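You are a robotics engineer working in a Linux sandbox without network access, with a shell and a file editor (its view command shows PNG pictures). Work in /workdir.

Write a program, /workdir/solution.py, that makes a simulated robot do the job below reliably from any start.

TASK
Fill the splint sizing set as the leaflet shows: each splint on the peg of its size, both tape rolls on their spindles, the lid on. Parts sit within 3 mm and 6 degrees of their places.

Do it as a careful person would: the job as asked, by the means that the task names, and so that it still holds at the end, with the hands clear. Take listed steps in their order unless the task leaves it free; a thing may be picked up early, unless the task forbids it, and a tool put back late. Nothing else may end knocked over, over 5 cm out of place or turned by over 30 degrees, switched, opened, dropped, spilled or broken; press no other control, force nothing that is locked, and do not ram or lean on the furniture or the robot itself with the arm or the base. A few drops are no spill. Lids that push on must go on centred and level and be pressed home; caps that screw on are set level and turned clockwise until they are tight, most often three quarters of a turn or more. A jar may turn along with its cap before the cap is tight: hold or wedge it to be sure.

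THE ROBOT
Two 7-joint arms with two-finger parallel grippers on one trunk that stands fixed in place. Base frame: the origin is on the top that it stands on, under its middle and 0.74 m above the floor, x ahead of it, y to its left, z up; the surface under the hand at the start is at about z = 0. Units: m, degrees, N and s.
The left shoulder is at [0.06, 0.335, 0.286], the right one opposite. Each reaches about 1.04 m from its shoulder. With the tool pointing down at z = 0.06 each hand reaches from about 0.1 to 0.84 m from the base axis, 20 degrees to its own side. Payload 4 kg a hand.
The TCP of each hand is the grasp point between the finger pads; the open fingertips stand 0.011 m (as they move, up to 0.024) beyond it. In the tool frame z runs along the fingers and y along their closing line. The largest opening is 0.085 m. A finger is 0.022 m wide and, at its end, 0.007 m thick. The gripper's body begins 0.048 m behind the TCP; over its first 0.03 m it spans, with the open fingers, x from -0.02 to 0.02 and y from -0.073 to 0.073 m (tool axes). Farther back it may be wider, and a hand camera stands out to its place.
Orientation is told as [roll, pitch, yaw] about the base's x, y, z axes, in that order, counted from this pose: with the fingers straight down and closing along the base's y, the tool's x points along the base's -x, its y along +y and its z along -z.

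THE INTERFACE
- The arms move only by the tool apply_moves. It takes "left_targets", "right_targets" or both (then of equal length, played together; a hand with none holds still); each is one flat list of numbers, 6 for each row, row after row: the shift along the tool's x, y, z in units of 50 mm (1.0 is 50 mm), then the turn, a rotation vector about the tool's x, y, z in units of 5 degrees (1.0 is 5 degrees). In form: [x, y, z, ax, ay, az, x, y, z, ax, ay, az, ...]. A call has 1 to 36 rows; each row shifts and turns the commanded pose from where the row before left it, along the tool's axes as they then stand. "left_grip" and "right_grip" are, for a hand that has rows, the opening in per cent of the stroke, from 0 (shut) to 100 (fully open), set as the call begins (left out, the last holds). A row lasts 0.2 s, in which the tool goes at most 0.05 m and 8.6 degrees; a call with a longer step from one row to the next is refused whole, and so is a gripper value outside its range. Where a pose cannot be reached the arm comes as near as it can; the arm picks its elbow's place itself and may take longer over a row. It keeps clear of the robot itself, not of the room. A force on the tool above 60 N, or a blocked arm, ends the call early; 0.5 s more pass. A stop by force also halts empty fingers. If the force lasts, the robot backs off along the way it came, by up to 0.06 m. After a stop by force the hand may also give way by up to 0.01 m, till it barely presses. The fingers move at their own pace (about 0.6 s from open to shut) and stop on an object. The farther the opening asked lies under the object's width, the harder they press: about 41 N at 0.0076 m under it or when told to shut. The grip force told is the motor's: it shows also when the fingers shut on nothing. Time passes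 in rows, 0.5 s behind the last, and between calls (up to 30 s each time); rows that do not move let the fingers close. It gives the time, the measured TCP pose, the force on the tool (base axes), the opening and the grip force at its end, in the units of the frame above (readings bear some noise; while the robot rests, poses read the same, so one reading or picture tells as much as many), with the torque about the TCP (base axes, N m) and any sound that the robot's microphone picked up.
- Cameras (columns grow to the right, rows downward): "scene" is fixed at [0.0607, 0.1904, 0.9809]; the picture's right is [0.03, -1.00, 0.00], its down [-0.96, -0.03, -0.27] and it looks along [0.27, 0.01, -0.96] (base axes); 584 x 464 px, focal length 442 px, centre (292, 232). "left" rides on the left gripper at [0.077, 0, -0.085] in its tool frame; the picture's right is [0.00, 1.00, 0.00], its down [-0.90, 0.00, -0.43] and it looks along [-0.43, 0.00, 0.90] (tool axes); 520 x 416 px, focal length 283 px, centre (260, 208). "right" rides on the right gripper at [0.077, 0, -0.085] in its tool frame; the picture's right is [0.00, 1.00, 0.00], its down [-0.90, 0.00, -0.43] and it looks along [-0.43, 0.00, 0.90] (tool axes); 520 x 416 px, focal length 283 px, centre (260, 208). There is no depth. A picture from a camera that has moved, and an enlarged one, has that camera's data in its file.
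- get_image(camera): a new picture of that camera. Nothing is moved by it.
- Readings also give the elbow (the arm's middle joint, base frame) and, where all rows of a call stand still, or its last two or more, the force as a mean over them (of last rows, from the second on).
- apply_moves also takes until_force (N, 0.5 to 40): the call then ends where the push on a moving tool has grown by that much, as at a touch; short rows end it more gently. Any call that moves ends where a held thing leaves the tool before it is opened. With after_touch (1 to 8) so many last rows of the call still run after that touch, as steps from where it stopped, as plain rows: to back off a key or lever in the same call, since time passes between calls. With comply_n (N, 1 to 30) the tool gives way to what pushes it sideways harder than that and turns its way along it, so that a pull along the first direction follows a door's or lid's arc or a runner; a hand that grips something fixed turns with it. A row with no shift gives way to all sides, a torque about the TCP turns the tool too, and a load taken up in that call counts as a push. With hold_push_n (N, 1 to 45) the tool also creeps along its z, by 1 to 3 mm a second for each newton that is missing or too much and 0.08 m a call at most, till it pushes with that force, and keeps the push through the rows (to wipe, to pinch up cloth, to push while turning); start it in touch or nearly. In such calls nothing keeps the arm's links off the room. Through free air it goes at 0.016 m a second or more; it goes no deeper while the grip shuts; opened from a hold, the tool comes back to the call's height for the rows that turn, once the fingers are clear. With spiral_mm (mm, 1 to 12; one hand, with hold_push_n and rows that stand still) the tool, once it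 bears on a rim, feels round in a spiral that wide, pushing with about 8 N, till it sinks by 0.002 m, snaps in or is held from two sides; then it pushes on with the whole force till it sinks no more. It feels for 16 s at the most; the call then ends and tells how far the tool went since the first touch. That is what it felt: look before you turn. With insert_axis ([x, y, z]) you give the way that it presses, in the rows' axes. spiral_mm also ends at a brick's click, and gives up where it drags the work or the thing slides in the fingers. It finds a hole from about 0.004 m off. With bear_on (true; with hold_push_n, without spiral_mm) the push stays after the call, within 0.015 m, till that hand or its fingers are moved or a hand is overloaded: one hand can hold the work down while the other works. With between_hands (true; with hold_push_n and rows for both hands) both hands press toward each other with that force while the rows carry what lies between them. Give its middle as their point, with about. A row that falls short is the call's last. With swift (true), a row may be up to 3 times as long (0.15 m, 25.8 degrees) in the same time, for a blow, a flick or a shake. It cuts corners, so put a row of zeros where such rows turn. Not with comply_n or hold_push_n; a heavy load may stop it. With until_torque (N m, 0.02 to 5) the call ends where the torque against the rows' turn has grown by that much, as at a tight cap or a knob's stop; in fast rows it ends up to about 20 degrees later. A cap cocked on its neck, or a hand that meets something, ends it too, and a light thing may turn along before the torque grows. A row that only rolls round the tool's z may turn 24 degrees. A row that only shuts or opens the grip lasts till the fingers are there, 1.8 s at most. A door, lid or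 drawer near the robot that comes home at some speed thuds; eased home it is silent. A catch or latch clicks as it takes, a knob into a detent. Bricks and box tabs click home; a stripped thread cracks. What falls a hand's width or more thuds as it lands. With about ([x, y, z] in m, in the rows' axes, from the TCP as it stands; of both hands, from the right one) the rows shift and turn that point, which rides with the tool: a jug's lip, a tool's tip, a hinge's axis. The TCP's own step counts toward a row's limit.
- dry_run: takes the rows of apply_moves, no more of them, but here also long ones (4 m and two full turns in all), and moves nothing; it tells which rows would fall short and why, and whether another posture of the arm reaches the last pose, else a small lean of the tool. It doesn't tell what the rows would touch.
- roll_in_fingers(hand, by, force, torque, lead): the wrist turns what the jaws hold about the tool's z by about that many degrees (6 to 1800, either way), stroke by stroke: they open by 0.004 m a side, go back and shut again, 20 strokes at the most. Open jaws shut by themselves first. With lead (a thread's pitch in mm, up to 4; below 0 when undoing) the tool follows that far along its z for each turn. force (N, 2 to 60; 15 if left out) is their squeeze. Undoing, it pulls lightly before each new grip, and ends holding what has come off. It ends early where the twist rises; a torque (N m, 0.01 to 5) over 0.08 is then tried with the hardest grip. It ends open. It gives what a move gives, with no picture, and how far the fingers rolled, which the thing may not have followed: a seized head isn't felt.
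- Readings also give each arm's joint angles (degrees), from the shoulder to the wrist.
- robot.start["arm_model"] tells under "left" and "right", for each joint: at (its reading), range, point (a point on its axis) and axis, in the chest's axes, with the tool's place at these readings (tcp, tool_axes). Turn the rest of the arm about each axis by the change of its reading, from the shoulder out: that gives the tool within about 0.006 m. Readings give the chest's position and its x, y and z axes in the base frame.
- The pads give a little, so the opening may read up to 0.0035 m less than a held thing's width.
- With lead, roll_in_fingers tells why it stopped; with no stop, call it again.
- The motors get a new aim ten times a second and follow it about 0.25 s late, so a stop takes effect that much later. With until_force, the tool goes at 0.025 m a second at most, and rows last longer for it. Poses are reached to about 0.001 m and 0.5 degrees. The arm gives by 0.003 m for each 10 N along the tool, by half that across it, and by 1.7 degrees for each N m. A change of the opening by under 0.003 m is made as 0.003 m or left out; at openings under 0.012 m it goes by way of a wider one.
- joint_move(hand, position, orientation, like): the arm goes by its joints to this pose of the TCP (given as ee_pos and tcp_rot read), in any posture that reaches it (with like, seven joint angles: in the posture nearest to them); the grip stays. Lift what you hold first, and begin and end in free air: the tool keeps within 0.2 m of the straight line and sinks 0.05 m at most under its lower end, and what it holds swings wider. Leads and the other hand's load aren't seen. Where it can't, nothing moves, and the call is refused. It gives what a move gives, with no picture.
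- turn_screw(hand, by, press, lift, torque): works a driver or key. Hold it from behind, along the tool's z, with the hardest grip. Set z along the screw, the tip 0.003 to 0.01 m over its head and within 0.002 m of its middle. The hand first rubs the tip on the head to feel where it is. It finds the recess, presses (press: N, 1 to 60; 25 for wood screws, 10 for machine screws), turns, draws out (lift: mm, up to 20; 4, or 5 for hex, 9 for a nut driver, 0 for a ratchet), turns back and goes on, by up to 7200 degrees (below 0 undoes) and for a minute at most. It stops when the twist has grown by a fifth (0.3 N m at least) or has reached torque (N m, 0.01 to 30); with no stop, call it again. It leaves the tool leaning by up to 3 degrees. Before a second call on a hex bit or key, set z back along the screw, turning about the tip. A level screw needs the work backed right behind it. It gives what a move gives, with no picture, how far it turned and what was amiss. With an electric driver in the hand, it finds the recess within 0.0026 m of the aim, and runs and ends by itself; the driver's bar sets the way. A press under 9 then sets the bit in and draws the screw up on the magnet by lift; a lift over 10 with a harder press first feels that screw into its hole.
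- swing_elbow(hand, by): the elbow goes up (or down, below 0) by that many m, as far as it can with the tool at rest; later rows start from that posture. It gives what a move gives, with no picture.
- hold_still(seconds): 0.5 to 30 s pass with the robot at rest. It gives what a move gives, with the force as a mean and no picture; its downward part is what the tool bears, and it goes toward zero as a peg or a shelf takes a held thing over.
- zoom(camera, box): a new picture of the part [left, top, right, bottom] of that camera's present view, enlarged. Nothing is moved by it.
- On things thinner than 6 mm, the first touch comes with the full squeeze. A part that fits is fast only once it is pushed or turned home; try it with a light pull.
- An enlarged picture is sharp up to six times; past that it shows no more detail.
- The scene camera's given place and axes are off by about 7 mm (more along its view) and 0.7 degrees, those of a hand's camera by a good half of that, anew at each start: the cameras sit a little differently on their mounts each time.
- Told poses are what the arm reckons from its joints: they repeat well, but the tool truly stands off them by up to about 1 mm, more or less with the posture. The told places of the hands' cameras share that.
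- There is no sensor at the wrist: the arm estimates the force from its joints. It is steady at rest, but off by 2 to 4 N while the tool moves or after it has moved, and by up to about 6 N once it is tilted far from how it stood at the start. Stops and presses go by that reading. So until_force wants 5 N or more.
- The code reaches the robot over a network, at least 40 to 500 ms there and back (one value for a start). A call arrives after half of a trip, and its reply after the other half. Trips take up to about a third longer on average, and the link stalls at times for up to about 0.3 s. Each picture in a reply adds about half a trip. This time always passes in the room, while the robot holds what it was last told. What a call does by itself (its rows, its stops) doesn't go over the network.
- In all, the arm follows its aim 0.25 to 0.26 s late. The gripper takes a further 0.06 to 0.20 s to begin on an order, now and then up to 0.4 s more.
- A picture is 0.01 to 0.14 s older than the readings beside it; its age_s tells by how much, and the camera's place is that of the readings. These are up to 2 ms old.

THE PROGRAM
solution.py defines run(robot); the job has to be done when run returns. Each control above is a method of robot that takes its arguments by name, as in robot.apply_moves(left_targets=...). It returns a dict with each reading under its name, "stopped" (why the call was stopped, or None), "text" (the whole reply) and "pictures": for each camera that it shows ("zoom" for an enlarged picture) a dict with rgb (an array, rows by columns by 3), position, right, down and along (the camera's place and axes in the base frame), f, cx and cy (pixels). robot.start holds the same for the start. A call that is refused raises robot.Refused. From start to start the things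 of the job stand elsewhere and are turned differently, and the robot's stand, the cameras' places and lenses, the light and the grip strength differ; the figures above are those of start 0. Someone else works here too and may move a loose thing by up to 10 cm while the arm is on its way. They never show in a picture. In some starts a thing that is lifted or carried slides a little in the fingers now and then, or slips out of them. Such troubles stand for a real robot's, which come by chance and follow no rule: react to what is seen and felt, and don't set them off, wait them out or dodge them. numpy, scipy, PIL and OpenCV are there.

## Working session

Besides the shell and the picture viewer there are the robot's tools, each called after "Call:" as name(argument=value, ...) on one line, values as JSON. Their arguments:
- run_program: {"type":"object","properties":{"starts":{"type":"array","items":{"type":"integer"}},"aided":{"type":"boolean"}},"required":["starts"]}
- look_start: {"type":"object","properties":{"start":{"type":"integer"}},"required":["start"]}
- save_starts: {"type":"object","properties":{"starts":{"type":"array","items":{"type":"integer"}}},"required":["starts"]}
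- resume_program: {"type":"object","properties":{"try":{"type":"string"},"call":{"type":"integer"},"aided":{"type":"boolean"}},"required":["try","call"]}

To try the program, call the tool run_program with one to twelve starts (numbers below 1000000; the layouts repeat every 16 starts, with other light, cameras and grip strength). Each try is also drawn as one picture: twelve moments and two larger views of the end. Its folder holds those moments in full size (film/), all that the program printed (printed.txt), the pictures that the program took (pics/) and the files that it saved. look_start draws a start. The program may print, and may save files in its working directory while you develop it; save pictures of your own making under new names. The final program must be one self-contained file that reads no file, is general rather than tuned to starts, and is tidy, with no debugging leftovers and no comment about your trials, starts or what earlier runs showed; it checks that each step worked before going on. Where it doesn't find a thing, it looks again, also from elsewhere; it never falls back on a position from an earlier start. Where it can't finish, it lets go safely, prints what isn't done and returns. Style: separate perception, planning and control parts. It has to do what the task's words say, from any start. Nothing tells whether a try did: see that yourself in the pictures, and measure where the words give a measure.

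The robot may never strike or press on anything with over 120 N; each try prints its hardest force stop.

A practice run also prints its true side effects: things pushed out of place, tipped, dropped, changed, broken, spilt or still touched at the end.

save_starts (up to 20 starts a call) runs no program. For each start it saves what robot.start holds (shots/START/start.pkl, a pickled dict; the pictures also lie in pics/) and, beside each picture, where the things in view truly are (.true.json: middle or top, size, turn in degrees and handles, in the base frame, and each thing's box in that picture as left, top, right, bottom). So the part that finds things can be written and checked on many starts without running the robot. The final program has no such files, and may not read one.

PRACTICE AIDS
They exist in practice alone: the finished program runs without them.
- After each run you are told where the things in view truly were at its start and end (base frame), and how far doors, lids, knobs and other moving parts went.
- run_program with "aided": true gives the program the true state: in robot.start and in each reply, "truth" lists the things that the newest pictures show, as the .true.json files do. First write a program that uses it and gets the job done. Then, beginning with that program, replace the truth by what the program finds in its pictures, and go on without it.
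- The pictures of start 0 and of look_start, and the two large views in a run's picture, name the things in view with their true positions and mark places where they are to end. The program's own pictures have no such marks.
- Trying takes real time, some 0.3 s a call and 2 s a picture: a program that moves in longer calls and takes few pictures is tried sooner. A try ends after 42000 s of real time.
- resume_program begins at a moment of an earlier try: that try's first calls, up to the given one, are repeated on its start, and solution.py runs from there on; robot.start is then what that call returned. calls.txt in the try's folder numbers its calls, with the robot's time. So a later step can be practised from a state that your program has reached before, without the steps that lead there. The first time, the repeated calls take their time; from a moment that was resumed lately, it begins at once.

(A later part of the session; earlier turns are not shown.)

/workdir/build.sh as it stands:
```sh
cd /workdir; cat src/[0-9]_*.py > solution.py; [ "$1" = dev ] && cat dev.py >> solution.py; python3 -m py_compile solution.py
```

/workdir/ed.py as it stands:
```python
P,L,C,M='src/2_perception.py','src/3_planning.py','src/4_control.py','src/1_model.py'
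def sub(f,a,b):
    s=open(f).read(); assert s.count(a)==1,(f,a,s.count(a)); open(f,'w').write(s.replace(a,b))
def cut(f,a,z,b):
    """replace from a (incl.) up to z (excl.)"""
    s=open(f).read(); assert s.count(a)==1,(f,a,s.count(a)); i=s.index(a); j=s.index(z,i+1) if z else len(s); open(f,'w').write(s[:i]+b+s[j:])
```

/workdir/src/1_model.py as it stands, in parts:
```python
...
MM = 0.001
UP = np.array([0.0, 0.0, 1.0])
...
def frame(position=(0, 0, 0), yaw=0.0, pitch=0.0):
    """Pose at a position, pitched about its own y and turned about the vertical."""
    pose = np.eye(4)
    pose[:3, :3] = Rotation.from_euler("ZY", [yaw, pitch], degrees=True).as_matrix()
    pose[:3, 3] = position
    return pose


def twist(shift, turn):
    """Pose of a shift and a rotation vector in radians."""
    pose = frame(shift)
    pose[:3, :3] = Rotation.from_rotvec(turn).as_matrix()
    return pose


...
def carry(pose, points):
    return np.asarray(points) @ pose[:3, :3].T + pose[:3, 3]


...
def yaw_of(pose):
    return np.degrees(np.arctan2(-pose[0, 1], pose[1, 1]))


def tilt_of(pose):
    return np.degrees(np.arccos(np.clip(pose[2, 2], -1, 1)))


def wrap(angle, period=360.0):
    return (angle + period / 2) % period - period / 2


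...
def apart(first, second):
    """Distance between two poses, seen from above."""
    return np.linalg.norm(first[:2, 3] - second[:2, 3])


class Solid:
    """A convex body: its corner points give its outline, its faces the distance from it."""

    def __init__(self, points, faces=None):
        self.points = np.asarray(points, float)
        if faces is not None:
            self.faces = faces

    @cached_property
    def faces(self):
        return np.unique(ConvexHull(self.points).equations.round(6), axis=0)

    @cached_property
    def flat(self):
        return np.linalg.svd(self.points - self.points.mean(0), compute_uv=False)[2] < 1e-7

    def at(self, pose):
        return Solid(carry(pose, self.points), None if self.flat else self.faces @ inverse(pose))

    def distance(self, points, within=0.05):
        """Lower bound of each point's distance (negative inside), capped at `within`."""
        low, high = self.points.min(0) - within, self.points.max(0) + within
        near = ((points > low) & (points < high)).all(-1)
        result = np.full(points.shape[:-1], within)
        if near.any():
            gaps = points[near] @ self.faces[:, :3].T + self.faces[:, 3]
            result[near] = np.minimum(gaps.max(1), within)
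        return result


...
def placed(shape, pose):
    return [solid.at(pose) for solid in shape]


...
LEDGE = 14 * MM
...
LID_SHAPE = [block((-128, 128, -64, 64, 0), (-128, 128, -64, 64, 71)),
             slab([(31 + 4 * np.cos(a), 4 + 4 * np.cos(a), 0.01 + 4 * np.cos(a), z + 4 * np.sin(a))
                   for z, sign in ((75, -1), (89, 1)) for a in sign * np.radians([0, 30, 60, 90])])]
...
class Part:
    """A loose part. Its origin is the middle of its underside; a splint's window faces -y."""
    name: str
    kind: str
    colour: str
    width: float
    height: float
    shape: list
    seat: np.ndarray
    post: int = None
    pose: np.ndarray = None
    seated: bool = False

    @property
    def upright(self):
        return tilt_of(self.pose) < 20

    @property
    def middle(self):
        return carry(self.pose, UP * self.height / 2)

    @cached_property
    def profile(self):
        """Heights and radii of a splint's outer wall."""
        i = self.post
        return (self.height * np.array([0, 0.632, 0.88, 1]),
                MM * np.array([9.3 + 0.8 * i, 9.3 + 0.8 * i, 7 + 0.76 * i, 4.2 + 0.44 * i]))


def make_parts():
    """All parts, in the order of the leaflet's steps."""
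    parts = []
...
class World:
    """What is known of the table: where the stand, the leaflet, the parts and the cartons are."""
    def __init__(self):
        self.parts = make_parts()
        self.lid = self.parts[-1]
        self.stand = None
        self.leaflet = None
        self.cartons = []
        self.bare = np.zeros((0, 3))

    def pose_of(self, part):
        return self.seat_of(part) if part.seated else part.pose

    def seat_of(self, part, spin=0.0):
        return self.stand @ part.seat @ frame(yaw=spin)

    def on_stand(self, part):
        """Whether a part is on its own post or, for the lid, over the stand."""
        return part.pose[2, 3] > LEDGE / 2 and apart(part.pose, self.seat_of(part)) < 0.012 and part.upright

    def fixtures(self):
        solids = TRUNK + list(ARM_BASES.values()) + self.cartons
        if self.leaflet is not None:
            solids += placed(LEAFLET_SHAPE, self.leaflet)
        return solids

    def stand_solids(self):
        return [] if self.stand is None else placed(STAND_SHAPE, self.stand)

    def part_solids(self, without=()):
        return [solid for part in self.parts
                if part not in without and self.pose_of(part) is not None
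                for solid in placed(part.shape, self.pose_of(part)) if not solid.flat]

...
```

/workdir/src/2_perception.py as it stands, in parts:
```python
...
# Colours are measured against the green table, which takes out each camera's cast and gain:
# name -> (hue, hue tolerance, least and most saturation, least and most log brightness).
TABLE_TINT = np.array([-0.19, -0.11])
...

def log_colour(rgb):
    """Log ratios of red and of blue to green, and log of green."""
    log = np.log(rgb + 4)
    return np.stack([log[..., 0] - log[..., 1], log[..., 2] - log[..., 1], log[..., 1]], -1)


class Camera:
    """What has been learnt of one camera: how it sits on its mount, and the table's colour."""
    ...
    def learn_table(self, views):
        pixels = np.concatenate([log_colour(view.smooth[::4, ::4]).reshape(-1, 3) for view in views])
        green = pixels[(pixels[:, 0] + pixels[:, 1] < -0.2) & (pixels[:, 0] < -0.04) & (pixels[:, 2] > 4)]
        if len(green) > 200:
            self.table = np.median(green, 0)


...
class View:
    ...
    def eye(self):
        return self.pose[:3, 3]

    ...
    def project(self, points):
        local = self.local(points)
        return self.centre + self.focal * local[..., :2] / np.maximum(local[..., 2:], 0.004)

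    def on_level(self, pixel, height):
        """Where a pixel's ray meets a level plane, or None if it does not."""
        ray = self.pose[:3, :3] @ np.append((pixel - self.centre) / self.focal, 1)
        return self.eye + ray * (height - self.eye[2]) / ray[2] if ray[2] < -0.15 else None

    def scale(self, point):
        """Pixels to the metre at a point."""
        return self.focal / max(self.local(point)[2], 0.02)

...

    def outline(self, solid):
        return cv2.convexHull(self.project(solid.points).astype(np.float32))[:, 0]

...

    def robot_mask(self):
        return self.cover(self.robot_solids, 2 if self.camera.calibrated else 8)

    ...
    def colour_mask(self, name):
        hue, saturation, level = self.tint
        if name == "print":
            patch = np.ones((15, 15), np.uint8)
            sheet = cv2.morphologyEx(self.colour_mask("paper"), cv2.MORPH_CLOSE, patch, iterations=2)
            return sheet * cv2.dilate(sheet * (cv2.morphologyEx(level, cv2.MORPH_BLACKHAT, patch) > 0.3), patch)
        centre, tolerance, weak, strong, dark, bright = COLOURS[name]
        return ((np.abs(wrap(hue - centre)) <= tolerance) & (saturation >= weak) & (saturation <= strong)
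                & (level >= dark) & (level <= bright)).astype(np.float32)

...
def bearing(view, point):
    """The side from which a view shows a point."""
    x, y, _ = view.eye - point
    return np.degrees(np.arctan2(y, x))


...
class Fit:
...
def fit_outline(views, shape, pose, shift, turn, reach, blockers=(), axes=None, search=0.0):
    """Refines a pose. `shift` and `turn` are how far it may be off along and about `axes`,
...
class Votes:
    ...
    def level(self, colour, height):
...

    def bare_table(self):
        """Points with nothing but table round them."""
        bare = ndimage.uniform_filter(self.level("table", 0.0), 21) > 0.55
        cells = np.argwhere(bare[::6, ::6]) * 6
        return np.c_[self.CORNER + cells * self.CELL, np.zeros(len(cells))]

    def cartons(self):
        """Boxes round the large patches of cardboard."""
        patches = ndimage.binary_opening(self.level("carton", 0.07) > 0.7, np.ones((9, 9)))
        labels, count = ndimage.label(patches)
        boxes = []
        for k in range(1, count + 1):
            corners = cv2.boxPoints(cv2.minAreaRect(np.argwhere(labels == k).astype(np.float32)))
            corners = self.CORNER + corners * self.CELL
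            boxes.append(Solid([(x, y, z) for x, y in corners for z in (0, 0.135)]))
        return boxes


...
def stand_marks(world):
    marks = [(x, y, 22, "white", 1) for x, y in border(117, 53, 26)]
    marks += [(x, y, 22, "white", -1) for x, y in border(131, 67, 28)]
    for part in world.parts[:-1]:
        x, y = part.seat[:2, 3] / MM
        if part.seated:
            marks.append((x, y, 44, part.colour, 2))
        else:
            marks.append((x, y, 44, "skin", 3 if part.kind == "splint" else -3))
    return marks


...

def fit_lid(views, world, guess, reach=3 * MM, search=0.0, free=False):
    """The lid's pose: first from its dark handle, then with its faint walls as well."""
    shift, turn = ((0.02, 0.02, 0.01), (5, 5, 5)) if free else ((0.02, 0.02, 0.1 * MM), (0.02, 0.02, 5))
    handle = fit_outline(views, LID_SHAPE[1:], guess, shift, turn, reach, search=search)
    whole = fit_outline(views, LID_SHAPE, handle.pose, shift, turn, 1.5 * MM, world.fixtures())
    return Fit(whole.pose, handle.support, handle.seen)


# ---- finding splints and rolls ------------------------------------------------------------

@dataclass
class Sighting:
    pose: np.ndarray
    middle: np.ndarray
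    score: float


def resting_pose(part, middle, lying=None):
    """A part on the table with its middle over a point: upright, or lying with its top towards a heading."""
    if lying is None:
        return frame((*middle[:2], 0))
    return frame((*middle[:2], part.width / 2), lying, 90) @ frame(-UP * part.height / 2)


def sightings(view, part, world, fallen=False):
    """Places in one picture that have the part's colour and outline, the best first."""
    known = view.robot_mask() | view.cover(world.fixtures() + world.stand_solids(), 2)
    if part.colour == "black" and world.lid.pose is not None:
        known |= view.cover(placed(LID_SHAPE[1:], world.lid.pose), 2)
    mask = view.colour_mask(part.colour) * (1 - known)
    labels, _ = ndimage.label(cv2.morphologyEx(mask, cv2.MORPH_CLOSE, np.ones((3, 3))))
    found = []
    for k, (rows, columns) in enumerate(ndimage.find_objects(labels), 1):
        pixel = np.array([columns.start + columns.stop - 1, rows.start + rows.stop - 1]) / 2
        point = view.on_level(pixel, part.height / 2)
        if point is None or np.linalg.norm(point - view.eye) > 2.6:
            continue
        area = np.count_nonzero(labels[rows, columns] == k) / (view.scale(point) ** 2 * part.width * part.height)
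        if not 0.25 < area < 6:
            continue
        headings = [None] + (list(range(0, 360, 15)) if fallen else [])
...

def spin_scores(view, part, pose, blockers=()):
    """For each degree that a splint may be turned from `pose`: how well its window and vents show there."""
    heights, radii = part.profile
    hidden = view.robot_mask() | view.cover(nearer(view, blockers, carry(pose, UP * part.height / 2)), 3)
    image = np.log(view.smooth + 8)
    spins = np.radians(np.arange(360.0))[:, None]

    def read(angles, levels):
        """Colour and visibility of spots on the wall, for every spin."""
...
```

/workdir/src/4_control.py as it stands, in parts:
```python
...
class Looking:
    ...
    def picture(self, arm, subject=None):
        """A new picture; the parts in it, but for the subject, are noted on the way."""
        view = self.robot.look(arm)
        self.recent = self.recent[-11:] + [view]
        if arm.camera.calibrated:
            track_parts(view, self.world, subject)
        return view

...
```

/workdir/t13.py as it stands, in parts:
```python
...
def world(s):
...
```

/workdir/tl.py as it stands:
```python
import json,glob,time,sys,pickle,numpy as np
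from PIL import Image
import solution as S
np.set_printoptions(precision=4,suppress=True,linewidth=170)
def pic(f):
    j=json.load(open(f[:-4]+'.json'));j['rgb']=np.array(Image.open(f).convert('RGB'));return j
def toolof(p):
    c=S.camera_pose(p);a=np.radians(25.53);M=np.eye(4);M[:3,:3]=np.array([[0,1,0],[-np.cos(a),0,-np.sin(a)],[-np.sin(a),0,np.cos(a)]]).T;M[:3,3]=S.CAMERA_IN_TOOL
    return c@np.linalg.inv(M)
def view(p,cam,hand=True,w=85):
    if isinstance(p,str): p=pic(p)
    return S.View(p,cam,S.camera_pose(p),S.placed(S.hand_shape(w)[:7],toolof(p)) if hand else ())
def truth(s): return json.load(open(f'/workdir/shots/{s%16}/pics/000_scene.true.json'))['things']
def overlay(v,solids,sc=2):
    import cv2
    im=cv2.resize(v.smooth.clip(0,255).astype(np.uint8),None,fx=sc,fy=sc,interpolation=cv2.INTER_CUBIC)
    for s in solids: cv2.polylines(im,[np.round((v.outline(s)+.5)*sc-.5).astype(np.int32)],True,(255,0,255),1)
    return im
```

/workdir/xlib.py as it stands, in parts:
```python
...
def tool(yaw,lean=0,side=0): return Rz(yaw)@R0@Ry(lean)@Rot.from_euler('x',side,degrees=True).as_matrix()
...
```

```bash
cd /workdir && cp -r src src_v2 && python3 - <<'E'
from ed import *
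# ---------------- model
cut(M,'''    @property
    def upright(self):''','''    @cached_property
    def profile''','''    @property
    def upright(self):
        return tilt_of(self.pose) < (50 if self.kind == "lid" else 25)

    @property
    def body(self):
        """The solid that has the part's colour; of the clear lid, that is the handle."""
        return self.shape[1 if self.kind == "lid" else 0]

    @cached_property
    def centre(self):
        return (self.body.points.min(0) + self.body.points.max(0)) / 2

    @property
    def middle(self):
        return carry(self.pose, self.centre)

''')
cut(M,'''        self.bare = np.zeros((0, 3))
''','''    def fixtures(self):''','''        self.bare = np.zeros((0, 3))
        self.stand_moved = False
        self.reviewed = False

    def pose_of(self, part):
        return self.seat_of(part) if part.seated else part.pose

    def seat_of(self, part, spin=0.0):
        return self.stand @ part.seat @ frame(yaw=spin)

    def on_stand(self, part):
        """Whether a part is on its own post or, for the lid, over the stand."""
        return (part.pose[2, 3] > LEDGE / 2 and apart(part.pose, self.seat_of(part)) < 0.012
                and tilt_of(part.pose) < 12)

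''')
# ---------------- perception
cut(P,'''# name -> (hue''','''def log_colour''','''# name -> ranges of (hue, hue tolerance, least and most saturation, least and most log brightness).
TABLE_TINT = np.array([-0.19, -0.11])
COLOURS = {
    "red": [(-4, 21, 0.45, 9, -9, 9)], "orange": [(-48, 18, 0.5, 9, -9, 9)],
    "yellow": [(-83, 16, 0.55, 9, -9, 9)], "green": [(-145, 22, 0.47, 9, -9, 9)],
    "blue": [(127, 22, 0.42, 9, -9, 9)], "purple": [(62, 28, 0.33, 9, -9, 9)],
    "black": [(0, 180, 0, 0.17, -9, -0.6)],
    "white": [(0, 180, 0, 0.11, -0.7, 9), (-88, 26, 0, 0.19, -0.7, 9)],
    "tape": [(-60, 48, 0.08, 0.45, -1.4, 9)], "navy": [(110, 22, 0.16, 0.62, -9, -0.2)],
    "plate": [(0, 180, 0, 0.11, -0.7, 9)], "skin": [(-42, 28, 0.12, 0.42, -0.8, 9)],
    "glass": [(165, 35, 0.06, 0.26, -0.7, 0.5)], "table": [(-148, 22, 0.12, 0.4, -9, 9)],
    "paper": [(0, 180, 0, 0.13, -0.55, 9)], "carton": [(-66, 14, 0.33, 0.85, -1.2, 9)],
}


''')
cut(P,'''        centre, tolerance, weak''','''    @cached_property
    def gradients''','''        return np.any([(np.abs(wrap(hue - centre)) <= tolerance) & (saturation >= weak) & (saturation <= strong)
                       & (level >= dark) & (level <= bright)
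                       for centre, tolerance, weak, strong, dark, bright in COLOURS[name]], 0).astype(np.float32)

''')
sub(P,'(x, y, 22, "white", 1)','(x, y, 22, "plate", 1)')
sub(P,'(x, y, 22, "white", -1)','(x, y, 22, "plate", -1)')
cut(P,'''    def on_level(self''','''    def scale(self''','''    def ray(self, pixel):
        ray = self.pose[:3, :3] @ np.append((pixel - self.centre) / self.focal, 1)
        return ray / np.linalg.norm(ray)

    def on_level(self, pixel, height):
        """Where a pixel's ray meets a level plane, or None if it does not."""
        ray = self.ray(pixel)
        return self.eye + ray * (height - self.eye[2]) / ray[2] if ray[2] < -0.15 else None

''')
cut(P,'''    def outline(self, solid):''','''    def robot_mask''','''    def outline(self, solid, near=0.01):
        """A solid's outline in pixels, without what lies behind the camera."""
        local = self.local(solid.points)
        front, back = local[local[:, 2] >= near], local[local[:, 2] < near]
        if not len(front):
            return np.full((1, 2), -100, np.float32)
        shares = (front[:, None, 2:] - near) / (front[:, None, 2:] - back[:, 2:])
        local = np.concatenate([front, (front[:, None] + shares * (back - front[:, None])).reshape(-1, 3)])
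        return cv2.convexHull((self.centre + self.focal * local[:, :2] / local[:, 2:]).astype(np.float32))[:, 0]

    def cover(self, solids, grow=0):
        """Mask of the pixels that the solids cover."""
        mask, (width, height) = np.zeros(self.size[::-1], np.uint8), self.size
        frame_corners = np.float32([(-20, -20), (width + 20, -20), (width + 20, height + 20), (-20, height + 20)])
        for outline in map(self.outline, solids):
            if np.abs(outline).max() > 3000:
                outline = cv2.intersectConvexConvex(outline, frame_corners)[1]
            if outline is not None:
                cv2.fillConvexPoly(mask, np.round(outline).astype(np.int32), 1)
        return cv2.dilate(mask, np.ones((2 * grow + 1,) * 2, np.uint8)) if grow else mask

''')
cut(P,'''def fit_lid(views''','''def spin_scores''','''def fit_lid(views, world, guess, reach=3 * MM, search=0.0, free=False):
    """The lid's pose: first from its dark handle, then with its faint walls as well."""
    shift, turn = ((0.02, 0.02, 0.01), (5, 5, 5)) if free else ((0.02, 0.02, 0.1 * MM), (0.02, 0.02, 5))
    handle = fit_outline(views, LID_SHAPE[1:], guess, shift, turn, reach, search=search)
    whole = fit_outline(views, LID_SHAPE, handle.pose, shift, turn, (3 if free else 1.5) * MM, world.fixtures())
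    return Fit(whole.pose, handle.support, handle.seen)


# ---- finding parts by their colour ----------------------------------------------------------

@dataclass
class Patch:
    """A patch of one colour in a view, and the point that it shows if its height is as expected."""
    view: View
    outline: np.ndarray
    pixel: np.ndarray
    point: np.ndarray


@dataclass
class Sighting:
    pose: np.ndarray
    middle: np.ndarray
    score: float


def accounted_for(view, part, world, anywhere):
    """Mask of what is known not to be the part; `anywhere` leaves room for its lying on the stand."""
    solids = world.fixtures()
    if not anywhere or part.colour == "white":
        solids += world.stand_solids()
    if part.colour in ("black", "blue") and world.lid.pose is not None:
        solids.append(world.lid.body.at(world.lid.pose))
    solids += [other.body.at(world.seat_of(other)) for other in world.parts[:-1]
               if other.seated and other is not part and (other.colour == part.colour or not anywhere)]
    return view.robot_mask() | view.cover(solids, 2)


def patches(view, part, mask, height):
    """Those patches of a mask that are about as large as the part would be at a height."""
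    mask = cv2.morphologyEx(mask, cv2.MORPH_CLOSE, np.ones((3, 3)))
    if part.kind == "lid":
        mask = cv2.morphologyEx(mask, cv2.MORPH_OPEN, np.ones((int(0.009 * view.focal / view.eye[2]) | 1,) * 2))
    narrow, _, long = np.sort(np.ptp(part.body.points, axis=0))
    found = []
    for contour in cv2.findContours(mask.astype(np.uint8), cv2.RETR_EXTERNAL, cv2.CHAIN_APPROX_SIMPLE)[0]:
        outline = cv2.convexHull(contour)[:, 0].astype(np.float32)
        if (moments := cv2.moments(outline))["m00"] < 6:
            continue
        pixel = np.array([moments["m10"], moments["m01"]]) / moments["m00"]
        point = view.on_level(pixel, height)
        if point is not None and np.linalg.norm(point - view.eye) < 2.6:
            if 0.2 < moments["m00"] / (view.scale(point) ** 2 * narrow * long) < 7:
                found.append(Patch(view, outline, pixel, point))
    return found


def stray_patches(view, part, world, height):
    """Patches that might be the part, however it lies and on whatever."""
    mask = view.colour_mask(part.colour) * (1 - accounted_for(view, part, world, anywhere=True))
    twins = [other.middle for other in world.parts
             if other is not part and other.colour == part.colour and other.pose is not None]
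    return [patch for patch in patches(view, part, mask, height)
            if all(np.linalg.norm(np.cross(twin - view.eye, view.ray(patch.pixel))) > 0.015 for twin in twins)]


def match_outline(patch, part, mask, unknown):
    """Slides a standing part's silhouette over a patch: colour inside counts, colour round it against."""
    view, pose = patch.view, frame(patch.point * (1, 1, 0))
    outline = view.outline(part.body.at(pose)) - view.project(patch.point)
    rim = max(2, int(3 * MM * view.scale(patch.point)))
    half = int(min(np.abs(outline).max(), 300)) + rim + 1
    inside = np.zeros((2 * half + 1,) * 2, np.uint8)
    cv2.fillConvexPoly(inside, np.round(outline + half).astype(np.int32), 1)
    ring = cv2.dilate(inside, cv2.getStructuringElement(cv2.MORPH_ELLIPSE, (2 * rim + 1,) * 2)) - inside
    kernel = (inside / inside.sum() - ring / ring.sum()).astype(np.float32)
    (left, top), (right, bottom) = patch.outline.min(0).astype(int), patch.outline.max(0).astype(int)
    field = np.pad(mask + 0.3 * unknown.astype(np.float32), half, constant_values=0.3)
    field = field[top:bottom + 2 * half + 1, left:right + 2 * half + 1]
    _, score, _, corner = cv2.minMaxLoc(cv2.matchTemplate(field, kernel, cv2.TM_CCORR))
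    best = view.on_level(np.add(corner, (left, top)), patch.point[2])
    if best is None:
        return Sighting(pose, patch.point, 0.0)
    return Sighting(frame(best * (1, 1, 0)), best, score / (0.7 if part.kind == "roll" else 1))


def standing(views, part, world):
    """Where a splint or roll may stand on the table, by its colour and its edges; the likeliest first."""
    found = []
    for view in views:
        unknown = accounted_for(view, part, world, anywhere=False)
        mask = view.colour_mask(part.colour) * (1 - unknown)
        matches = [match_outline(patch, part, mask, unknown) for patch in patches(view, part, mask, part.centre[2])]
        for match in sorted(matches, key=lambda match: -match.score)[:5]:
            if match.score < 0.35:
                break
            fit = fit_outline([view], [part.body], match.pose, (0.01, 0.01, 1 * MM), 0.01, 2 * MM)
            if fit.support >= 0.5 and fit.seen >= 0.4:
                middle = carry(fit.pose, part.centre)
                sharpness = min(1.0, view.scale(middle) * part.width / 20)
                found.append(Sighting(frame(middle * (1, 1, 0)), middle, match.score * fit.support * sharpness))
    merged = []
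    for match in sorted(found, key=lambda match: -match.score):
        same = [other for other in merged if np.linalg.norm(other.middle - match.middle) < 0.03]
        if same:
            same[0].score += match.score
        else:
            merged.append(match)
    twins = [other.middle for other in world.parts
             if other is not part and other.colour == part.colour and other.pose is not None]
    return sorted((match for match in merged if all(np.linalg.norm(match.middle - twin) > 0.03 for twin in twins)),
                  key=lambda match: -match.score)


def track_parts(view, world, skip=None):
    """Brings the places of the loose splints and rolls up to date from one picture."""
    for part in world.parts[:-1]:
        if part is skip or part.seated:
            continue
        for match in standing([view], part, world):
            moved = np.inf if part.pose is None else apart(match.pose, part.pose)
            close = np.linalg.norm(match.middle - view.eye) < 0.45
            if close and (moved < 0.025 and part.upright or match.score > 0.6 and not 0.15 < moved < np.inf):
                part.pose = frame(match.pose[:3, 3], 0 if part.pose is None else yaw_of(part.pose))
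                break


def track_lid(view, world):
    """Notes the lid's place if a picture shows it standing somewhere else than it did."""
    lid = world.lid
    for patch in stray_patches(view, lid, world, lid.centre[2]):
        moved = np.inf if lid.pose is None else np.linalg.norm(patch.point - lid.middle)
        if moved > 0.012 and not 0.15 < moved < np.inf and np.linalg.norm(patch.point - view.eye) < 0.5:
            guess = max((frame(patch.point * (1, 1, 0), yaw) for yaw in range(0, 180, 5)),
                        key=lambda pose: overlap([patch], lid, pose))
            if overlap([patch], lid, guess) > 0.65 and (fit := fit_lid([view], world, guess)).support > 0.85:
                lid.pose = fit.pose


# ---- measuring a part from close by ---------------------------------------------------------

def fit_resting(view, part, world, guess):
    """Refines where a splint or roll rests; its height and tilt stay as they are."""
    turn = (0.01, 0.01, 0.01 if tilt_of(guess) < 25 else 10)
    others = world.solids(without=[part, world.lid])
    fit = fit_outline([view], part.shape, guess, (0.01, 0.01, 0.1 * MM), turn, 2 * MM, others, search=6 * MM)
    fit.pose[2, 3] = guess[2, 3]
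    return fit


def fit_on_post(view, part, world):
    """How high a splint or roll sits on its post."""
    others = world.part_solids(without=[part, world.lid])
    guess = frame(world.seat_of(part)[:3, 3], yaw_of(part.pose))
    facing = frame(yaw=bearing(view, guess[:3, 3]))[:3, :3]
    return fit_outline([view], part.shape, guess, (0.01 * MM, 2 * MM, 0.01), 0.01, 2.5 * MM, others, facing)


def fit_held(views, part, tool, hold):
    """A held part's pose; it may have slid along the pads and turned between them."""
    shape, turn = (LID_SHAPE[1:], (0.3, 8, 3)) if part.kind == "lid" else (part.shape, (0.3, 8, 0.3))
    return fit_outline(views, shape, tool @ hold, (5 * MM, 0.5 * MM, 5 * MM), turn, 2 * MM,
                       axes=tool[:3, :3], search=6 * MM)


def overlap(found, part, pose):
    """How well a part's silhouettes match its patches, from 0 to 1."""
    body, total = Solid(carry(pose, part.body.points)), 0.0
    for patch in found:
        outline = patch.view.outline(body)
        shared = cv2.intersectConvexConvex(outline, patch.outline)[0] if len(outline) > 2 else 0.0
        total += shared / (cv2.contourArea(outline) + cv2.contourArea(patch.outline) - shared)
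    return total / len(found)


def crossing(found):
    """The point that lies nearest to the rays of patches from several sides."""
    across = [np.eye(3) - np.outer(ray, ray) for ray in (patch.view.ray(patch.pixel) for patch in found)]
    pull = 1e-4 * np.eye(3)
    return np.linalg.solve(sum(across) + pull,
                           sum(a @ patch.view.eye for a, patch in zip(across, found)) + pull @ found[-1].point)


def fit_fallen(found, views, part, world):
    """The pose of a part that may lie any way and on anything, from its patches and close views."""
    if part.kind == "lid":
        turns = itertools.product(range(0, 180, 10), range(-30, 31, 15), range(-30, 31, 15))
    else:
        pitches = (0, 20, 45, 70, 90) + (110,) * (part.kind == "splint")
        turns = [(yaw, pitch, 0) for pitch in pitches for yaw in range(0, 360, 15 if pitch else 360)]
    middle = crossing(found)
    poses = [twist(middle, turn) @ frame(-part.centre)
             for turn in Rotation.from_euler("ZYX", list(turns), degrees=True).as_rotvec()]
    others, fits, tried = world.solids(without=[part, world.lid]) * (part.kind != "lid"), [], []
    for pose in sorted(poses, key=lambda pose: -overlap(found, part, pose)):
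        if len(tried) < 6 and all(pose[:3, 2] @ other[:3, 2] < np.cos(np.radians(20)) for other in tried):
            tried.append(pose)
            fits.append(fit_outline(views, [part.body], pose, 5 * MM, 15, 4 * MM, others))
    best = max(fits, key=lambda fit: fit.support)
    if part.kind == "lid":
        return fit_lid(views, world, best.pose, 1.5 * MM, free=True)
    best = fit_outline(views, [part.body], best.pose, 2 * MM, 5, 1.5 * MM, others)
    if part.kind == "roll" and tilt_of(best.pose) > 90:
        best.pose = best.pose @ frame(UP * part.height, pitch=180)
    return best


def colour_share(view, part, pose):
    """How much of what is visible of a part's outline has the part's colour."""
    inside = view.cover([part.body.at(pose)])
    inside &= 1 - (view.robot_mask() | view.cover(placed(part.shape[1:2] * (part.kind == "roll"), pose)))
    return view.colour_mask(part.colour)[inside > 0].sum() / (inside.sum() + 1)


''')
cut(P,'''    def bare_table(self):''','''    def cartons(self):''','''    def bare_table(self):
        """Points with nothing but table round them."""
        bare = ndimage.minimum_filter(ndimage.uniform_filter(self.level("table", 0.0), 13), 9) > 0.4
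        cells = np.argwhere(bare[::6, ::6]) * 6
        return np.c_[self.CORNER + cells * self.CELL, np.zeros(len(cells))]

''')
sub(P,'''        patches = ndimage.binary_opening(self.level("carton", 0.07) > 0.7, np.ones((9, 9)))
        labels, count = ndimage.label(patches)
''','''        labels, count = ndimage.label(ndimage.binary_opening(self.level("carton", 0.07) > 0.7, np.ones((9, 9))))
''')
E
sh build.sh; cat > t14.py <<'E'
from tl import *
import glob,itertools
from scipy.spatial.transform import Rotation as R
np.set_printoptions(precision=1)
d='runs/014_start3/pics/'
cam=S.Camera()
vs=[view(f,cam) for f in sorted(glob.glob(d+'*_right.png'))[1:5]]
cam.learn_table(vs)
import re
m=[l for l in open('runs/014_start3/dev.txt') if 'calibrate_mount' in l]; print(m)
n=[float(x) for x in re.findall(r'-?\d+\.\d*',m[int(sys.argv[1])].split('calibrate_mount')[1])]
cam.mount=S.twist(np.array(n[:3])/1e3,np.radians(n[3:6])/10); cam.calibrated=True
w=S.World(); w.stand=S.frame((.2131,-.0562,0),-42.4); w.leaflet=S.frame((.5,.13,0),-46)
for p in w.parts[:-1]: p.seated=True; p.pose=w.seat_of(p)
lid=w.lid; lid.pose=S.frame((.3315,.0418,0),134.7)
ids=[470,474,479,483]
W={i:view(d+f'{i}_right.png',cam,w=60 if i in(474,479) else 27) for i in ids}; Z={i:view(d+f'{i+1}_zoom.png',cam,w=60 if i in(474,479) else 27) for i in ids}
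F={}
for i in ids:
    ps=S.stray_patches(W[i],lid,w,.085); print(i,S.bearing(W[i],lid.middle),[p.point*1e3 for p in ps])
    F[i]=min(ps,key=lambda p:np.linalg.norm(p.point-lid.middle))
for a,b in itertools.combinations(ids,2):
    t=time.time(); f=S.fit_fallen([F[a],F[b]],[W[a],Z[a],W[b],Z[b]],lid,w)
    print(a,b,S.carry(f.pose,(0,0,.0465))*1e3,R.from_matrix(f.pose[:3,:3]).as_euler('ZYX',degrees=True),round(S.tilt_of(f.pose),1),round(f.support,2),round(time.time()-t,1))
Image.fromarray(overlay(W[474],S.placed(lid.shape,f.pose))).save('v/a.png')
E
python3 t14.py 1
```

```text
['[58s c37] calibrate_mount [ 4.  -0.8  7.5] [ 2.2 -2.   1.3]/10 [214.  -55.7   0. ] y-42.4 t0.0\n', '[140s c96] calibrate_mount [1.8 2.  5.5] [-0.2  1.5  0.4]/10 [213.6 -55.7   0. ] y-42.4 t0.0\n']
470 132.8266664720119 [array([335.1,  35. ,  85. ]), array([215.3,  26.2,  85. ])]
474 13.904963416573617 [array([233. ,  15.1,  85. ]), array([325.9,  37.9,  85. ])]
479 12.822799954213938 [array([326.2,  37.6,  85. ])]
483 -67.07401408874193 [array([236.2,  -4.3,  85. ]), array([330. ,  44.3,  85. ])]
470 474 [319.2  31.3  68.2] [119.8  -0.9  22.7] 22.7 0.87 0.4
470 479 [318.6  32.   69. ] [119.8  -0.9  22.8] 22.9 0.88 0.3
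470 483 [320.2  30.9  66.1] [119.6  -0.3  22.3] 22.3 0.67 0.3
474 479 [317.9  31.5  65.1] [119.7   0.3  22.6] 22.6 1.0 0.3
474 483 [318.8  32.3  68.9] [119.6  -0.   22.9] 22.9 0.74 0.3
479 483 [321.4  32.5  69.8] [119.7   1.2  19.1] 19.2 0.74 0.3
```

```bash
cd /workdir; wc -l src/*; cat src/1_model.py
```

```text
  317 src/1_model.py
  703 src/2_perception.py
  423 src/3_planning.py
  595 src/4_control.py
 2038 total
"""Fills the splint sizing set in the leaflet's order: back row, front row, tape rolls, lid.

The file has four parts: the shapes of things (model), finding them in pictures (perception),
choosing grasps and paths (planning), and moving the arms and checking the result (control).
Lengths are in metres and angles in degrees; a pose is a 4 x 4 matrix in the base frame.
"""
import itertools
from contextlib import suppress
from dataclasses import dataclass
from functools import cached_property, lru_cache

import cv2
import numpy as np
from scipy import ndimage
from scipy.optimize import least_squares, minimize
from scipy.spatial import ConvexHull
from scipy.spatial.transform import Rotation

MM = 0.001
UP = np.array([0.0, 0.0, 1.0])


# ======================================================================================
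# MODEL: frames and the shapes of the set and of the robot
# ======================================================================================

def frame(position=(0, 0, 0), yaw=0.0, pitch=0.0):
    """Pose at a position, pitched about its own y and turned about the vertical."""
    pose = np.eye(4)
    pose[:3, :3] = Rotation.from_euler("ZY", [yaw, pitch], degrees=True).as_matrix()
    pose[:3, 3] = position
    return pose


def twist(shift, turn):
    """Pose of a shift and a rotation vector in radians."""
    pose = frame(shift)
    pose[:3, :3] = Rotation.from_rotvec(turn).as_matrix()
    return pose


def inverse(pose):
    return np.linalg.inv(pose)


def carry(pose, points):
    return np.asarray(points) @ pose[:3, :3].T + pose[:3, 3]


def carry_each(poses, point):
    return poses[:, :3, :3] @ point + poses[:, :3, 3]


def shifted(pose, shift):
    return frame(shift) @ pose


def yaw_of(pose):
    return np.degrees(np.arctan2(-pose[0, 1], pose[1, 1]))


def tilt_of(pose):
    return np.degrees(np.arccos(np.clip(pose[2, 2], -1, 1)))


def wrap(angle, period=360.0):
    return (angle + period / 2) % period - period / 2


def heading(yaw):
    return np.array([np.cos(np.radians(yaw)), np.sin(np.radians(yaw)), 0.0])


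def apart(first, second):
    """Distance between two poses, seen from above."""
    return np.linalg.norm(first[:2, 3] - second[:2, 3])


class Solid:
    """A convex body: its corner points give its outline, its faces the distance from it."""

    def __init__(self, points, faces=None):
        self.points = np.asarray(points, float)
        if faces is not None:
            self.faces = faces

    @cached_property
    def faces(self):
        return np.unique(ConvexHull(self.points).equations.round(6), axis=0)

    @cached_property
    def flat(self):
        return np.linalg.svd(self.points - self.points.mean(0), compute_uv=False)[2] < 1e-7

    def at(self, pose):
        return Solid(carry(pose, self.points), None if self.flat else self.faces @ inverse(pose))

    def distance(self, points, within=0.05):
        """Lower bound of each point's distance (negative inside), capped at `within`."""
        low, high = self.points.min(0) - within, self.points.max(0) + within
        near = ((points > low) & (points < high)).all(-1)
        result = np.full(points.shape[:-1], within)
        if near.any():
            gaps = points[near] @ self.faces[:, :3].T + self.faces[:, 3]
            result[near] = np.minimum(gaps.max(1), within)
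        return result


def turned(profile, centre=(0, 0), sides=40):
    """Body of revolution from (radius, height) pairs in millimetres."""
    angles = np.linspace(0, 2 * np.pi, sides, endpoint=False)
    return Solid(MM * np.array([(centre[0] + r * np.cos(a), centre[1] + r * np.sin(a), z)
                                for r, z in profile for a in angles]))


def slab(levels):
    """Box with round corners from (half length, half width, corner radius, height) in mm."""
    points = []
    for a, b, r, z in levels:
        for quarter, (sx, sy) in enumerate([(1, 1), (-1, 1), (-1, -1), (1, -1)]):
            for t in (quarter + np.linspace(0, 1, 5)) * np.pi / 2:
                points.append((sx * (a - r) + r * np.cos(t), sy * (b - r) + r * np.sin(t), z))
    return Solid(MM * np.array(points))


def block(*levels):
    """Hull of level rectangles, each (x from, x to, y from, y to, height) in millimetres."""
    return Solid(MM * np.array([(x, y, z) for x0, x1, y0, y1, z in levels
                                for x, y in ((x0, y0), (x1, y0), (x1, y1), (x0, y1))]))


def rod(start, end, radius):
    axis = np.subtract(end, start)
    length = np.linalg.norm(axis)
    pose = frame(start)
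    pose[:3, :3] = Rotation.align_vectors([axis], [UP])[0].as_matrix()
    return turned([(radius / MM, 0), (radius / MM, length / MM)], sides=12).at(pose)


def placed(shape, pose):
    return [solid.at(pose) for solid in shape]


# The stand: x runs from peg 1 to the spindles, y from the front row to the back row.
PLATE_TOP = 22 * MM
LEDGE = 14 * MM
PEG_TOP = 50 * MM
PEGS = [(-102 + 46 * (i % 4), -28 if i < 4 else 30) for i in range(8)]
SPINDLES = [(93, 29), (93, -29)]
BASE_SHAPE = slab([(126.5, 62.5, 8.5, 0), (128, 64, 10, 1.5), (128, 64, 10, 13), (127, 63, 9, 14)])
PLATE_SHAPE = slab([(123.25, 59.25, 3, 14.3), (123.25, 59.25, 3, 20.5), (122.8, 58.8, 2.5, 21.55),
                    (121.75, 57.75, 1.5, 22)])
POST_SHAPES = [turned([(r, 22), (r, 38), (0.755 * r, 46), (0.36 * r, 50)], peg)
               for peg, r in zip(PEGS, 7.0 + 0.8 * np.arange(8))]
POST_SHAPES += [turned([(11.75, 22), (11.75, 42), (9, 47)], spindle) for spindle in SPINDLES]
STAND_SHAPE = [BASE_SHAPE, PLATE_SHAPE] + POST_SHAPES

LID_TOP = 71 * MM
HANDLE_TOP = 93 * MM
LID_SHAPE = [block((-128, 128, -64, 64, 0), (-128, 128, -64, 64, 71)),
             slab([(31 + 4 * np.cos(a), 4 + 4 * np.cos(a), 0.01 + 4 * np.cos(a), z + 4 * np.sin(a))
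                   for z, sign in ((75, -1), (89, 1)) for a in sign * np.radians([0, 30, 60, 90])])]

LEAFLET_FRONT, LEAFLET_RISE = -96.5, 265.0
LEAFLET_FACE = block((-210, 210, LEAFLET_FRONT, LEAFLET_FRONT, 0), (-210, 210, 57, 57, LEAFLET_RISE))
LEAFLET_SHAPE = [block((-210, 210, LEAFLET_FRONT, 96.5, 0), (-210, 210, 55, 60, LEAFLET_RISE))]
BEHIND_LEAFLET = block((-900, 900, 150, 400, 0), (-900, 900, 150, 400, 900))


@dataclass(eq=False)
class Part:
    """A loose part. Its origin is the middle of its underside; a splint's window faces -y."""
    name: str
    kind: str
    colour: str
    width: float
    height: float
    shape: list
    seat: np.ndarray
    post: int = None
    pose: np.ndarray = None
    seated: bool = False

    @property
    def upright(self):
        return tilt_of(self.pose) < (50 if self.kind == "lid" else 25)

    @property
    def body(self):
        """The solid that has the part's colour; of the clear lid, that is the handle."""
        return self.shape[1 if self.kind == "lid" else 0]

    @cached_property
    def centre(self):
        return (self.body.points.min(0) + self.body.points.max(0)) / 2

    @property
    def middle(self):
        return carry(self.pose, self.centre)

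    @cached_property
    def profile(self):
        """Heights and radii of a splint's outer wall."""
        i = self.post
        return (self.height * np.array([0, 0.632, 0.88, 1]),
                MM * np.array([9.3 + 0.8 * i, 9.3 + 0.8 * i, 7 + 0.76 * i, 4.2 + 0.44 * i]))


def make_parts():
    """All parts, in the order of the leaflet's steps."""
    parts = []
    colours = ["white", "yellow", "orange", "red", "purple", "blue", "green", "black"]
    for i in reversed(range(8)):
        splint = Part(f"{colours[i]} splint (size {i + 1})", "splint", colours[i],
                      (18.6 + 1.6 * i) * MM, (39.1 + 2.17 * i) * MM, [],
                      frame((PEGS[i][0] * MM, PEGS[i][1] * MM, PLATE_TOP)), i)
        heights, radii = splint.profile
        splint.shape = [turned(list(zip(radii / MM, heights / MM)))]
        parts.append(splint)
    for i, (x, y) in enumerate(SPINDLES):
        shape = [turned([(22, 0.5), (22, 24.5)]), turned([(14.5, 25)]), turned([(12.4, 25)])]
        parts.append(Part(f"tape roll {i + 1}", "roll", "tape", 44 * MM, 25 * MM, shape,
                          frame((x * MM, y * MM, PLATE_TOP)), 8 + i))
    parts.append(Part("lid", "lid", "navy", 16 * MM, HANDLE_TOP, LID_SHAPE, frame(UP * LEDGE)))
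    return parts


# The robot. Tool axes: z along the fingers, y along their closing line, the camera towards +x.
STROKE = 85 * MM
SHOULDERS = {"left": np.array([0.06, 0.33, 0.286]), "right": np.array([0.06, -0.33, 0.286])}
JOINT_SIGNS = {"left": np.array([-1, 1, 1, 1, 1, 1, 1]), "right": np.array([1, 1, -1, 1, -1, 1, -1])}
UPPER_ARM, FOREARM, WRIST_TO_TCP = 0.4208, 0.3144, 0.3095
LINK_RADIUS = 0.05
TOOL_DOWN = np.diag([-1.0, 1.0, -1.0, 1.0])
CAMERA_IN_TOOL = np.array([0.077, 0.0, -0.085])
TRUNK = [turned([(49, 0), (49, 50), (35, 95)], sides=16),
         block((-105, 72, -26, 26, 93), (-105, 72, -26, 26, 109)),
         block((-105, -45, -32, 32, 93), (-105, -45, -32, 32, 125)),
         rod((0, 0, 0.09), (-0.2, 0, 0.81), 0.018)]
ARM_BASES = {side: turned([(49, 0), (49, 160), (62, 250), (62, 335)], shoulder[:2] / MM, 16)
             for side, shoulder in SHOULDERS.items()}


def tool_pose(position, yaw, lean=0.0):
    """Tool pointing down; a positive lean tips the hand away from its camera's side."""
    return frame(position, yaw, lean) @ TOOL_DOWN


def lean_of(tool):
    along = -tool[:3, 2]
    return np.degrees(np.arctan2(along @ heading(yaw_of(tool)), along[2]))


def fingertip(opening):
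    """How far the fingertips stand beyond the TCP."""
    sine = (opening / 2 - 5 * MM) / (57 * MM)
    return 24.2 * MM - 57 * MM * (1 - np.sqrt(1 - sine ** 2))


@lru_cache(maxsize=None)
def hand_shape(opening_mm):
    """Fingers (first six solids), body, cameras and wrist, in the tool frame."""
    gap, tip = opening_mm / 2, fingertip(opening_mm * MM) / MM
    finger = [[(-11, 11, gap, gap + 7, tip), (-11, 11, gap, gap + 7, tip - 38)],
              [(-8, 8, gap + 7, gap + 13.5, tip - 5), (-14, 14, gap + 4, gap + 28, tip - 44)],
              [(-15, 15, gap + 2, gap + 32, tip - 44), (-19, 19, 10, 70, -70), (-19, 19, 10, 66, -92)]]
    shape = [block(*[(x0, x1, side * y0, side * y1, z) for x0, x1, y0, y1, z in levels])
             for side in (1, -1) for levels in finger]
    return shape + [block((-20, 20, -25, 25, -46), (-22, 22, -42, 42, -76)),
                    turned([(39, -76), (39, -150), (42, -200), (47, -310)], sides=12),
                    block((62, 101, -16, 16, -78), (38, 101, -16, 16, -118)),
                    block((35, 82, -46, 46, -138), (35, 82, -46, 46, -165)),
                    block((-55, -30, -19, 19, -78), (-55, -30, -19, 19, -120))]


class World:
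    """What is known of the table: where the stand, the leaflet, the parts and the cartons are."""

    def __init__(self):
        self.parts = make_parts()
        self.lid = self.parts[-1]
        self.stand = None
        self.leaflet = None
        self.cartons = []
        self.bare = np.zeros((0, 3))
        self.stand_moved = False
        self.reviewed = False

    def pose_of(self, part):
        return self.seat_of(part) if part.seated else part.pose

    def seat_of(self, part, spin=0.0):
        return self.stand @ part.seat @ frame(yaw=spin)

    def on_stand(self, part):
        """Whether a part is on its own post or, for the lid, over the stand."""
        return (part.pose[2, 3] > LEDGE / 2 and apart(part.pose, self.seat_of(part)) < 0.012
                and tilt_of(part.pose) < 12)

    def fixtures(self):
        solids = TRUNK + list(ARM_BASES.values()) + self.cartons
        if self.leaflet is not None:
            solids += placed(LEAFLET_SHAPE, self.leaflet)
        return solids

    def stand_solids(self):
        return [] if self.stand is None else placed(STAND_SHAPE, self.stand)

    def part_solids(self, without=()):
        return [solid for part in self.parts
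                if part not in without and self.pose_of(part) is not None
                for solid in placed(part.shape, self.pose_of(part)) if not solid.flat]

    def solids(self, without=()):
        return self.fixtures() + self.stand_solids() + self.part_solids(without)
```

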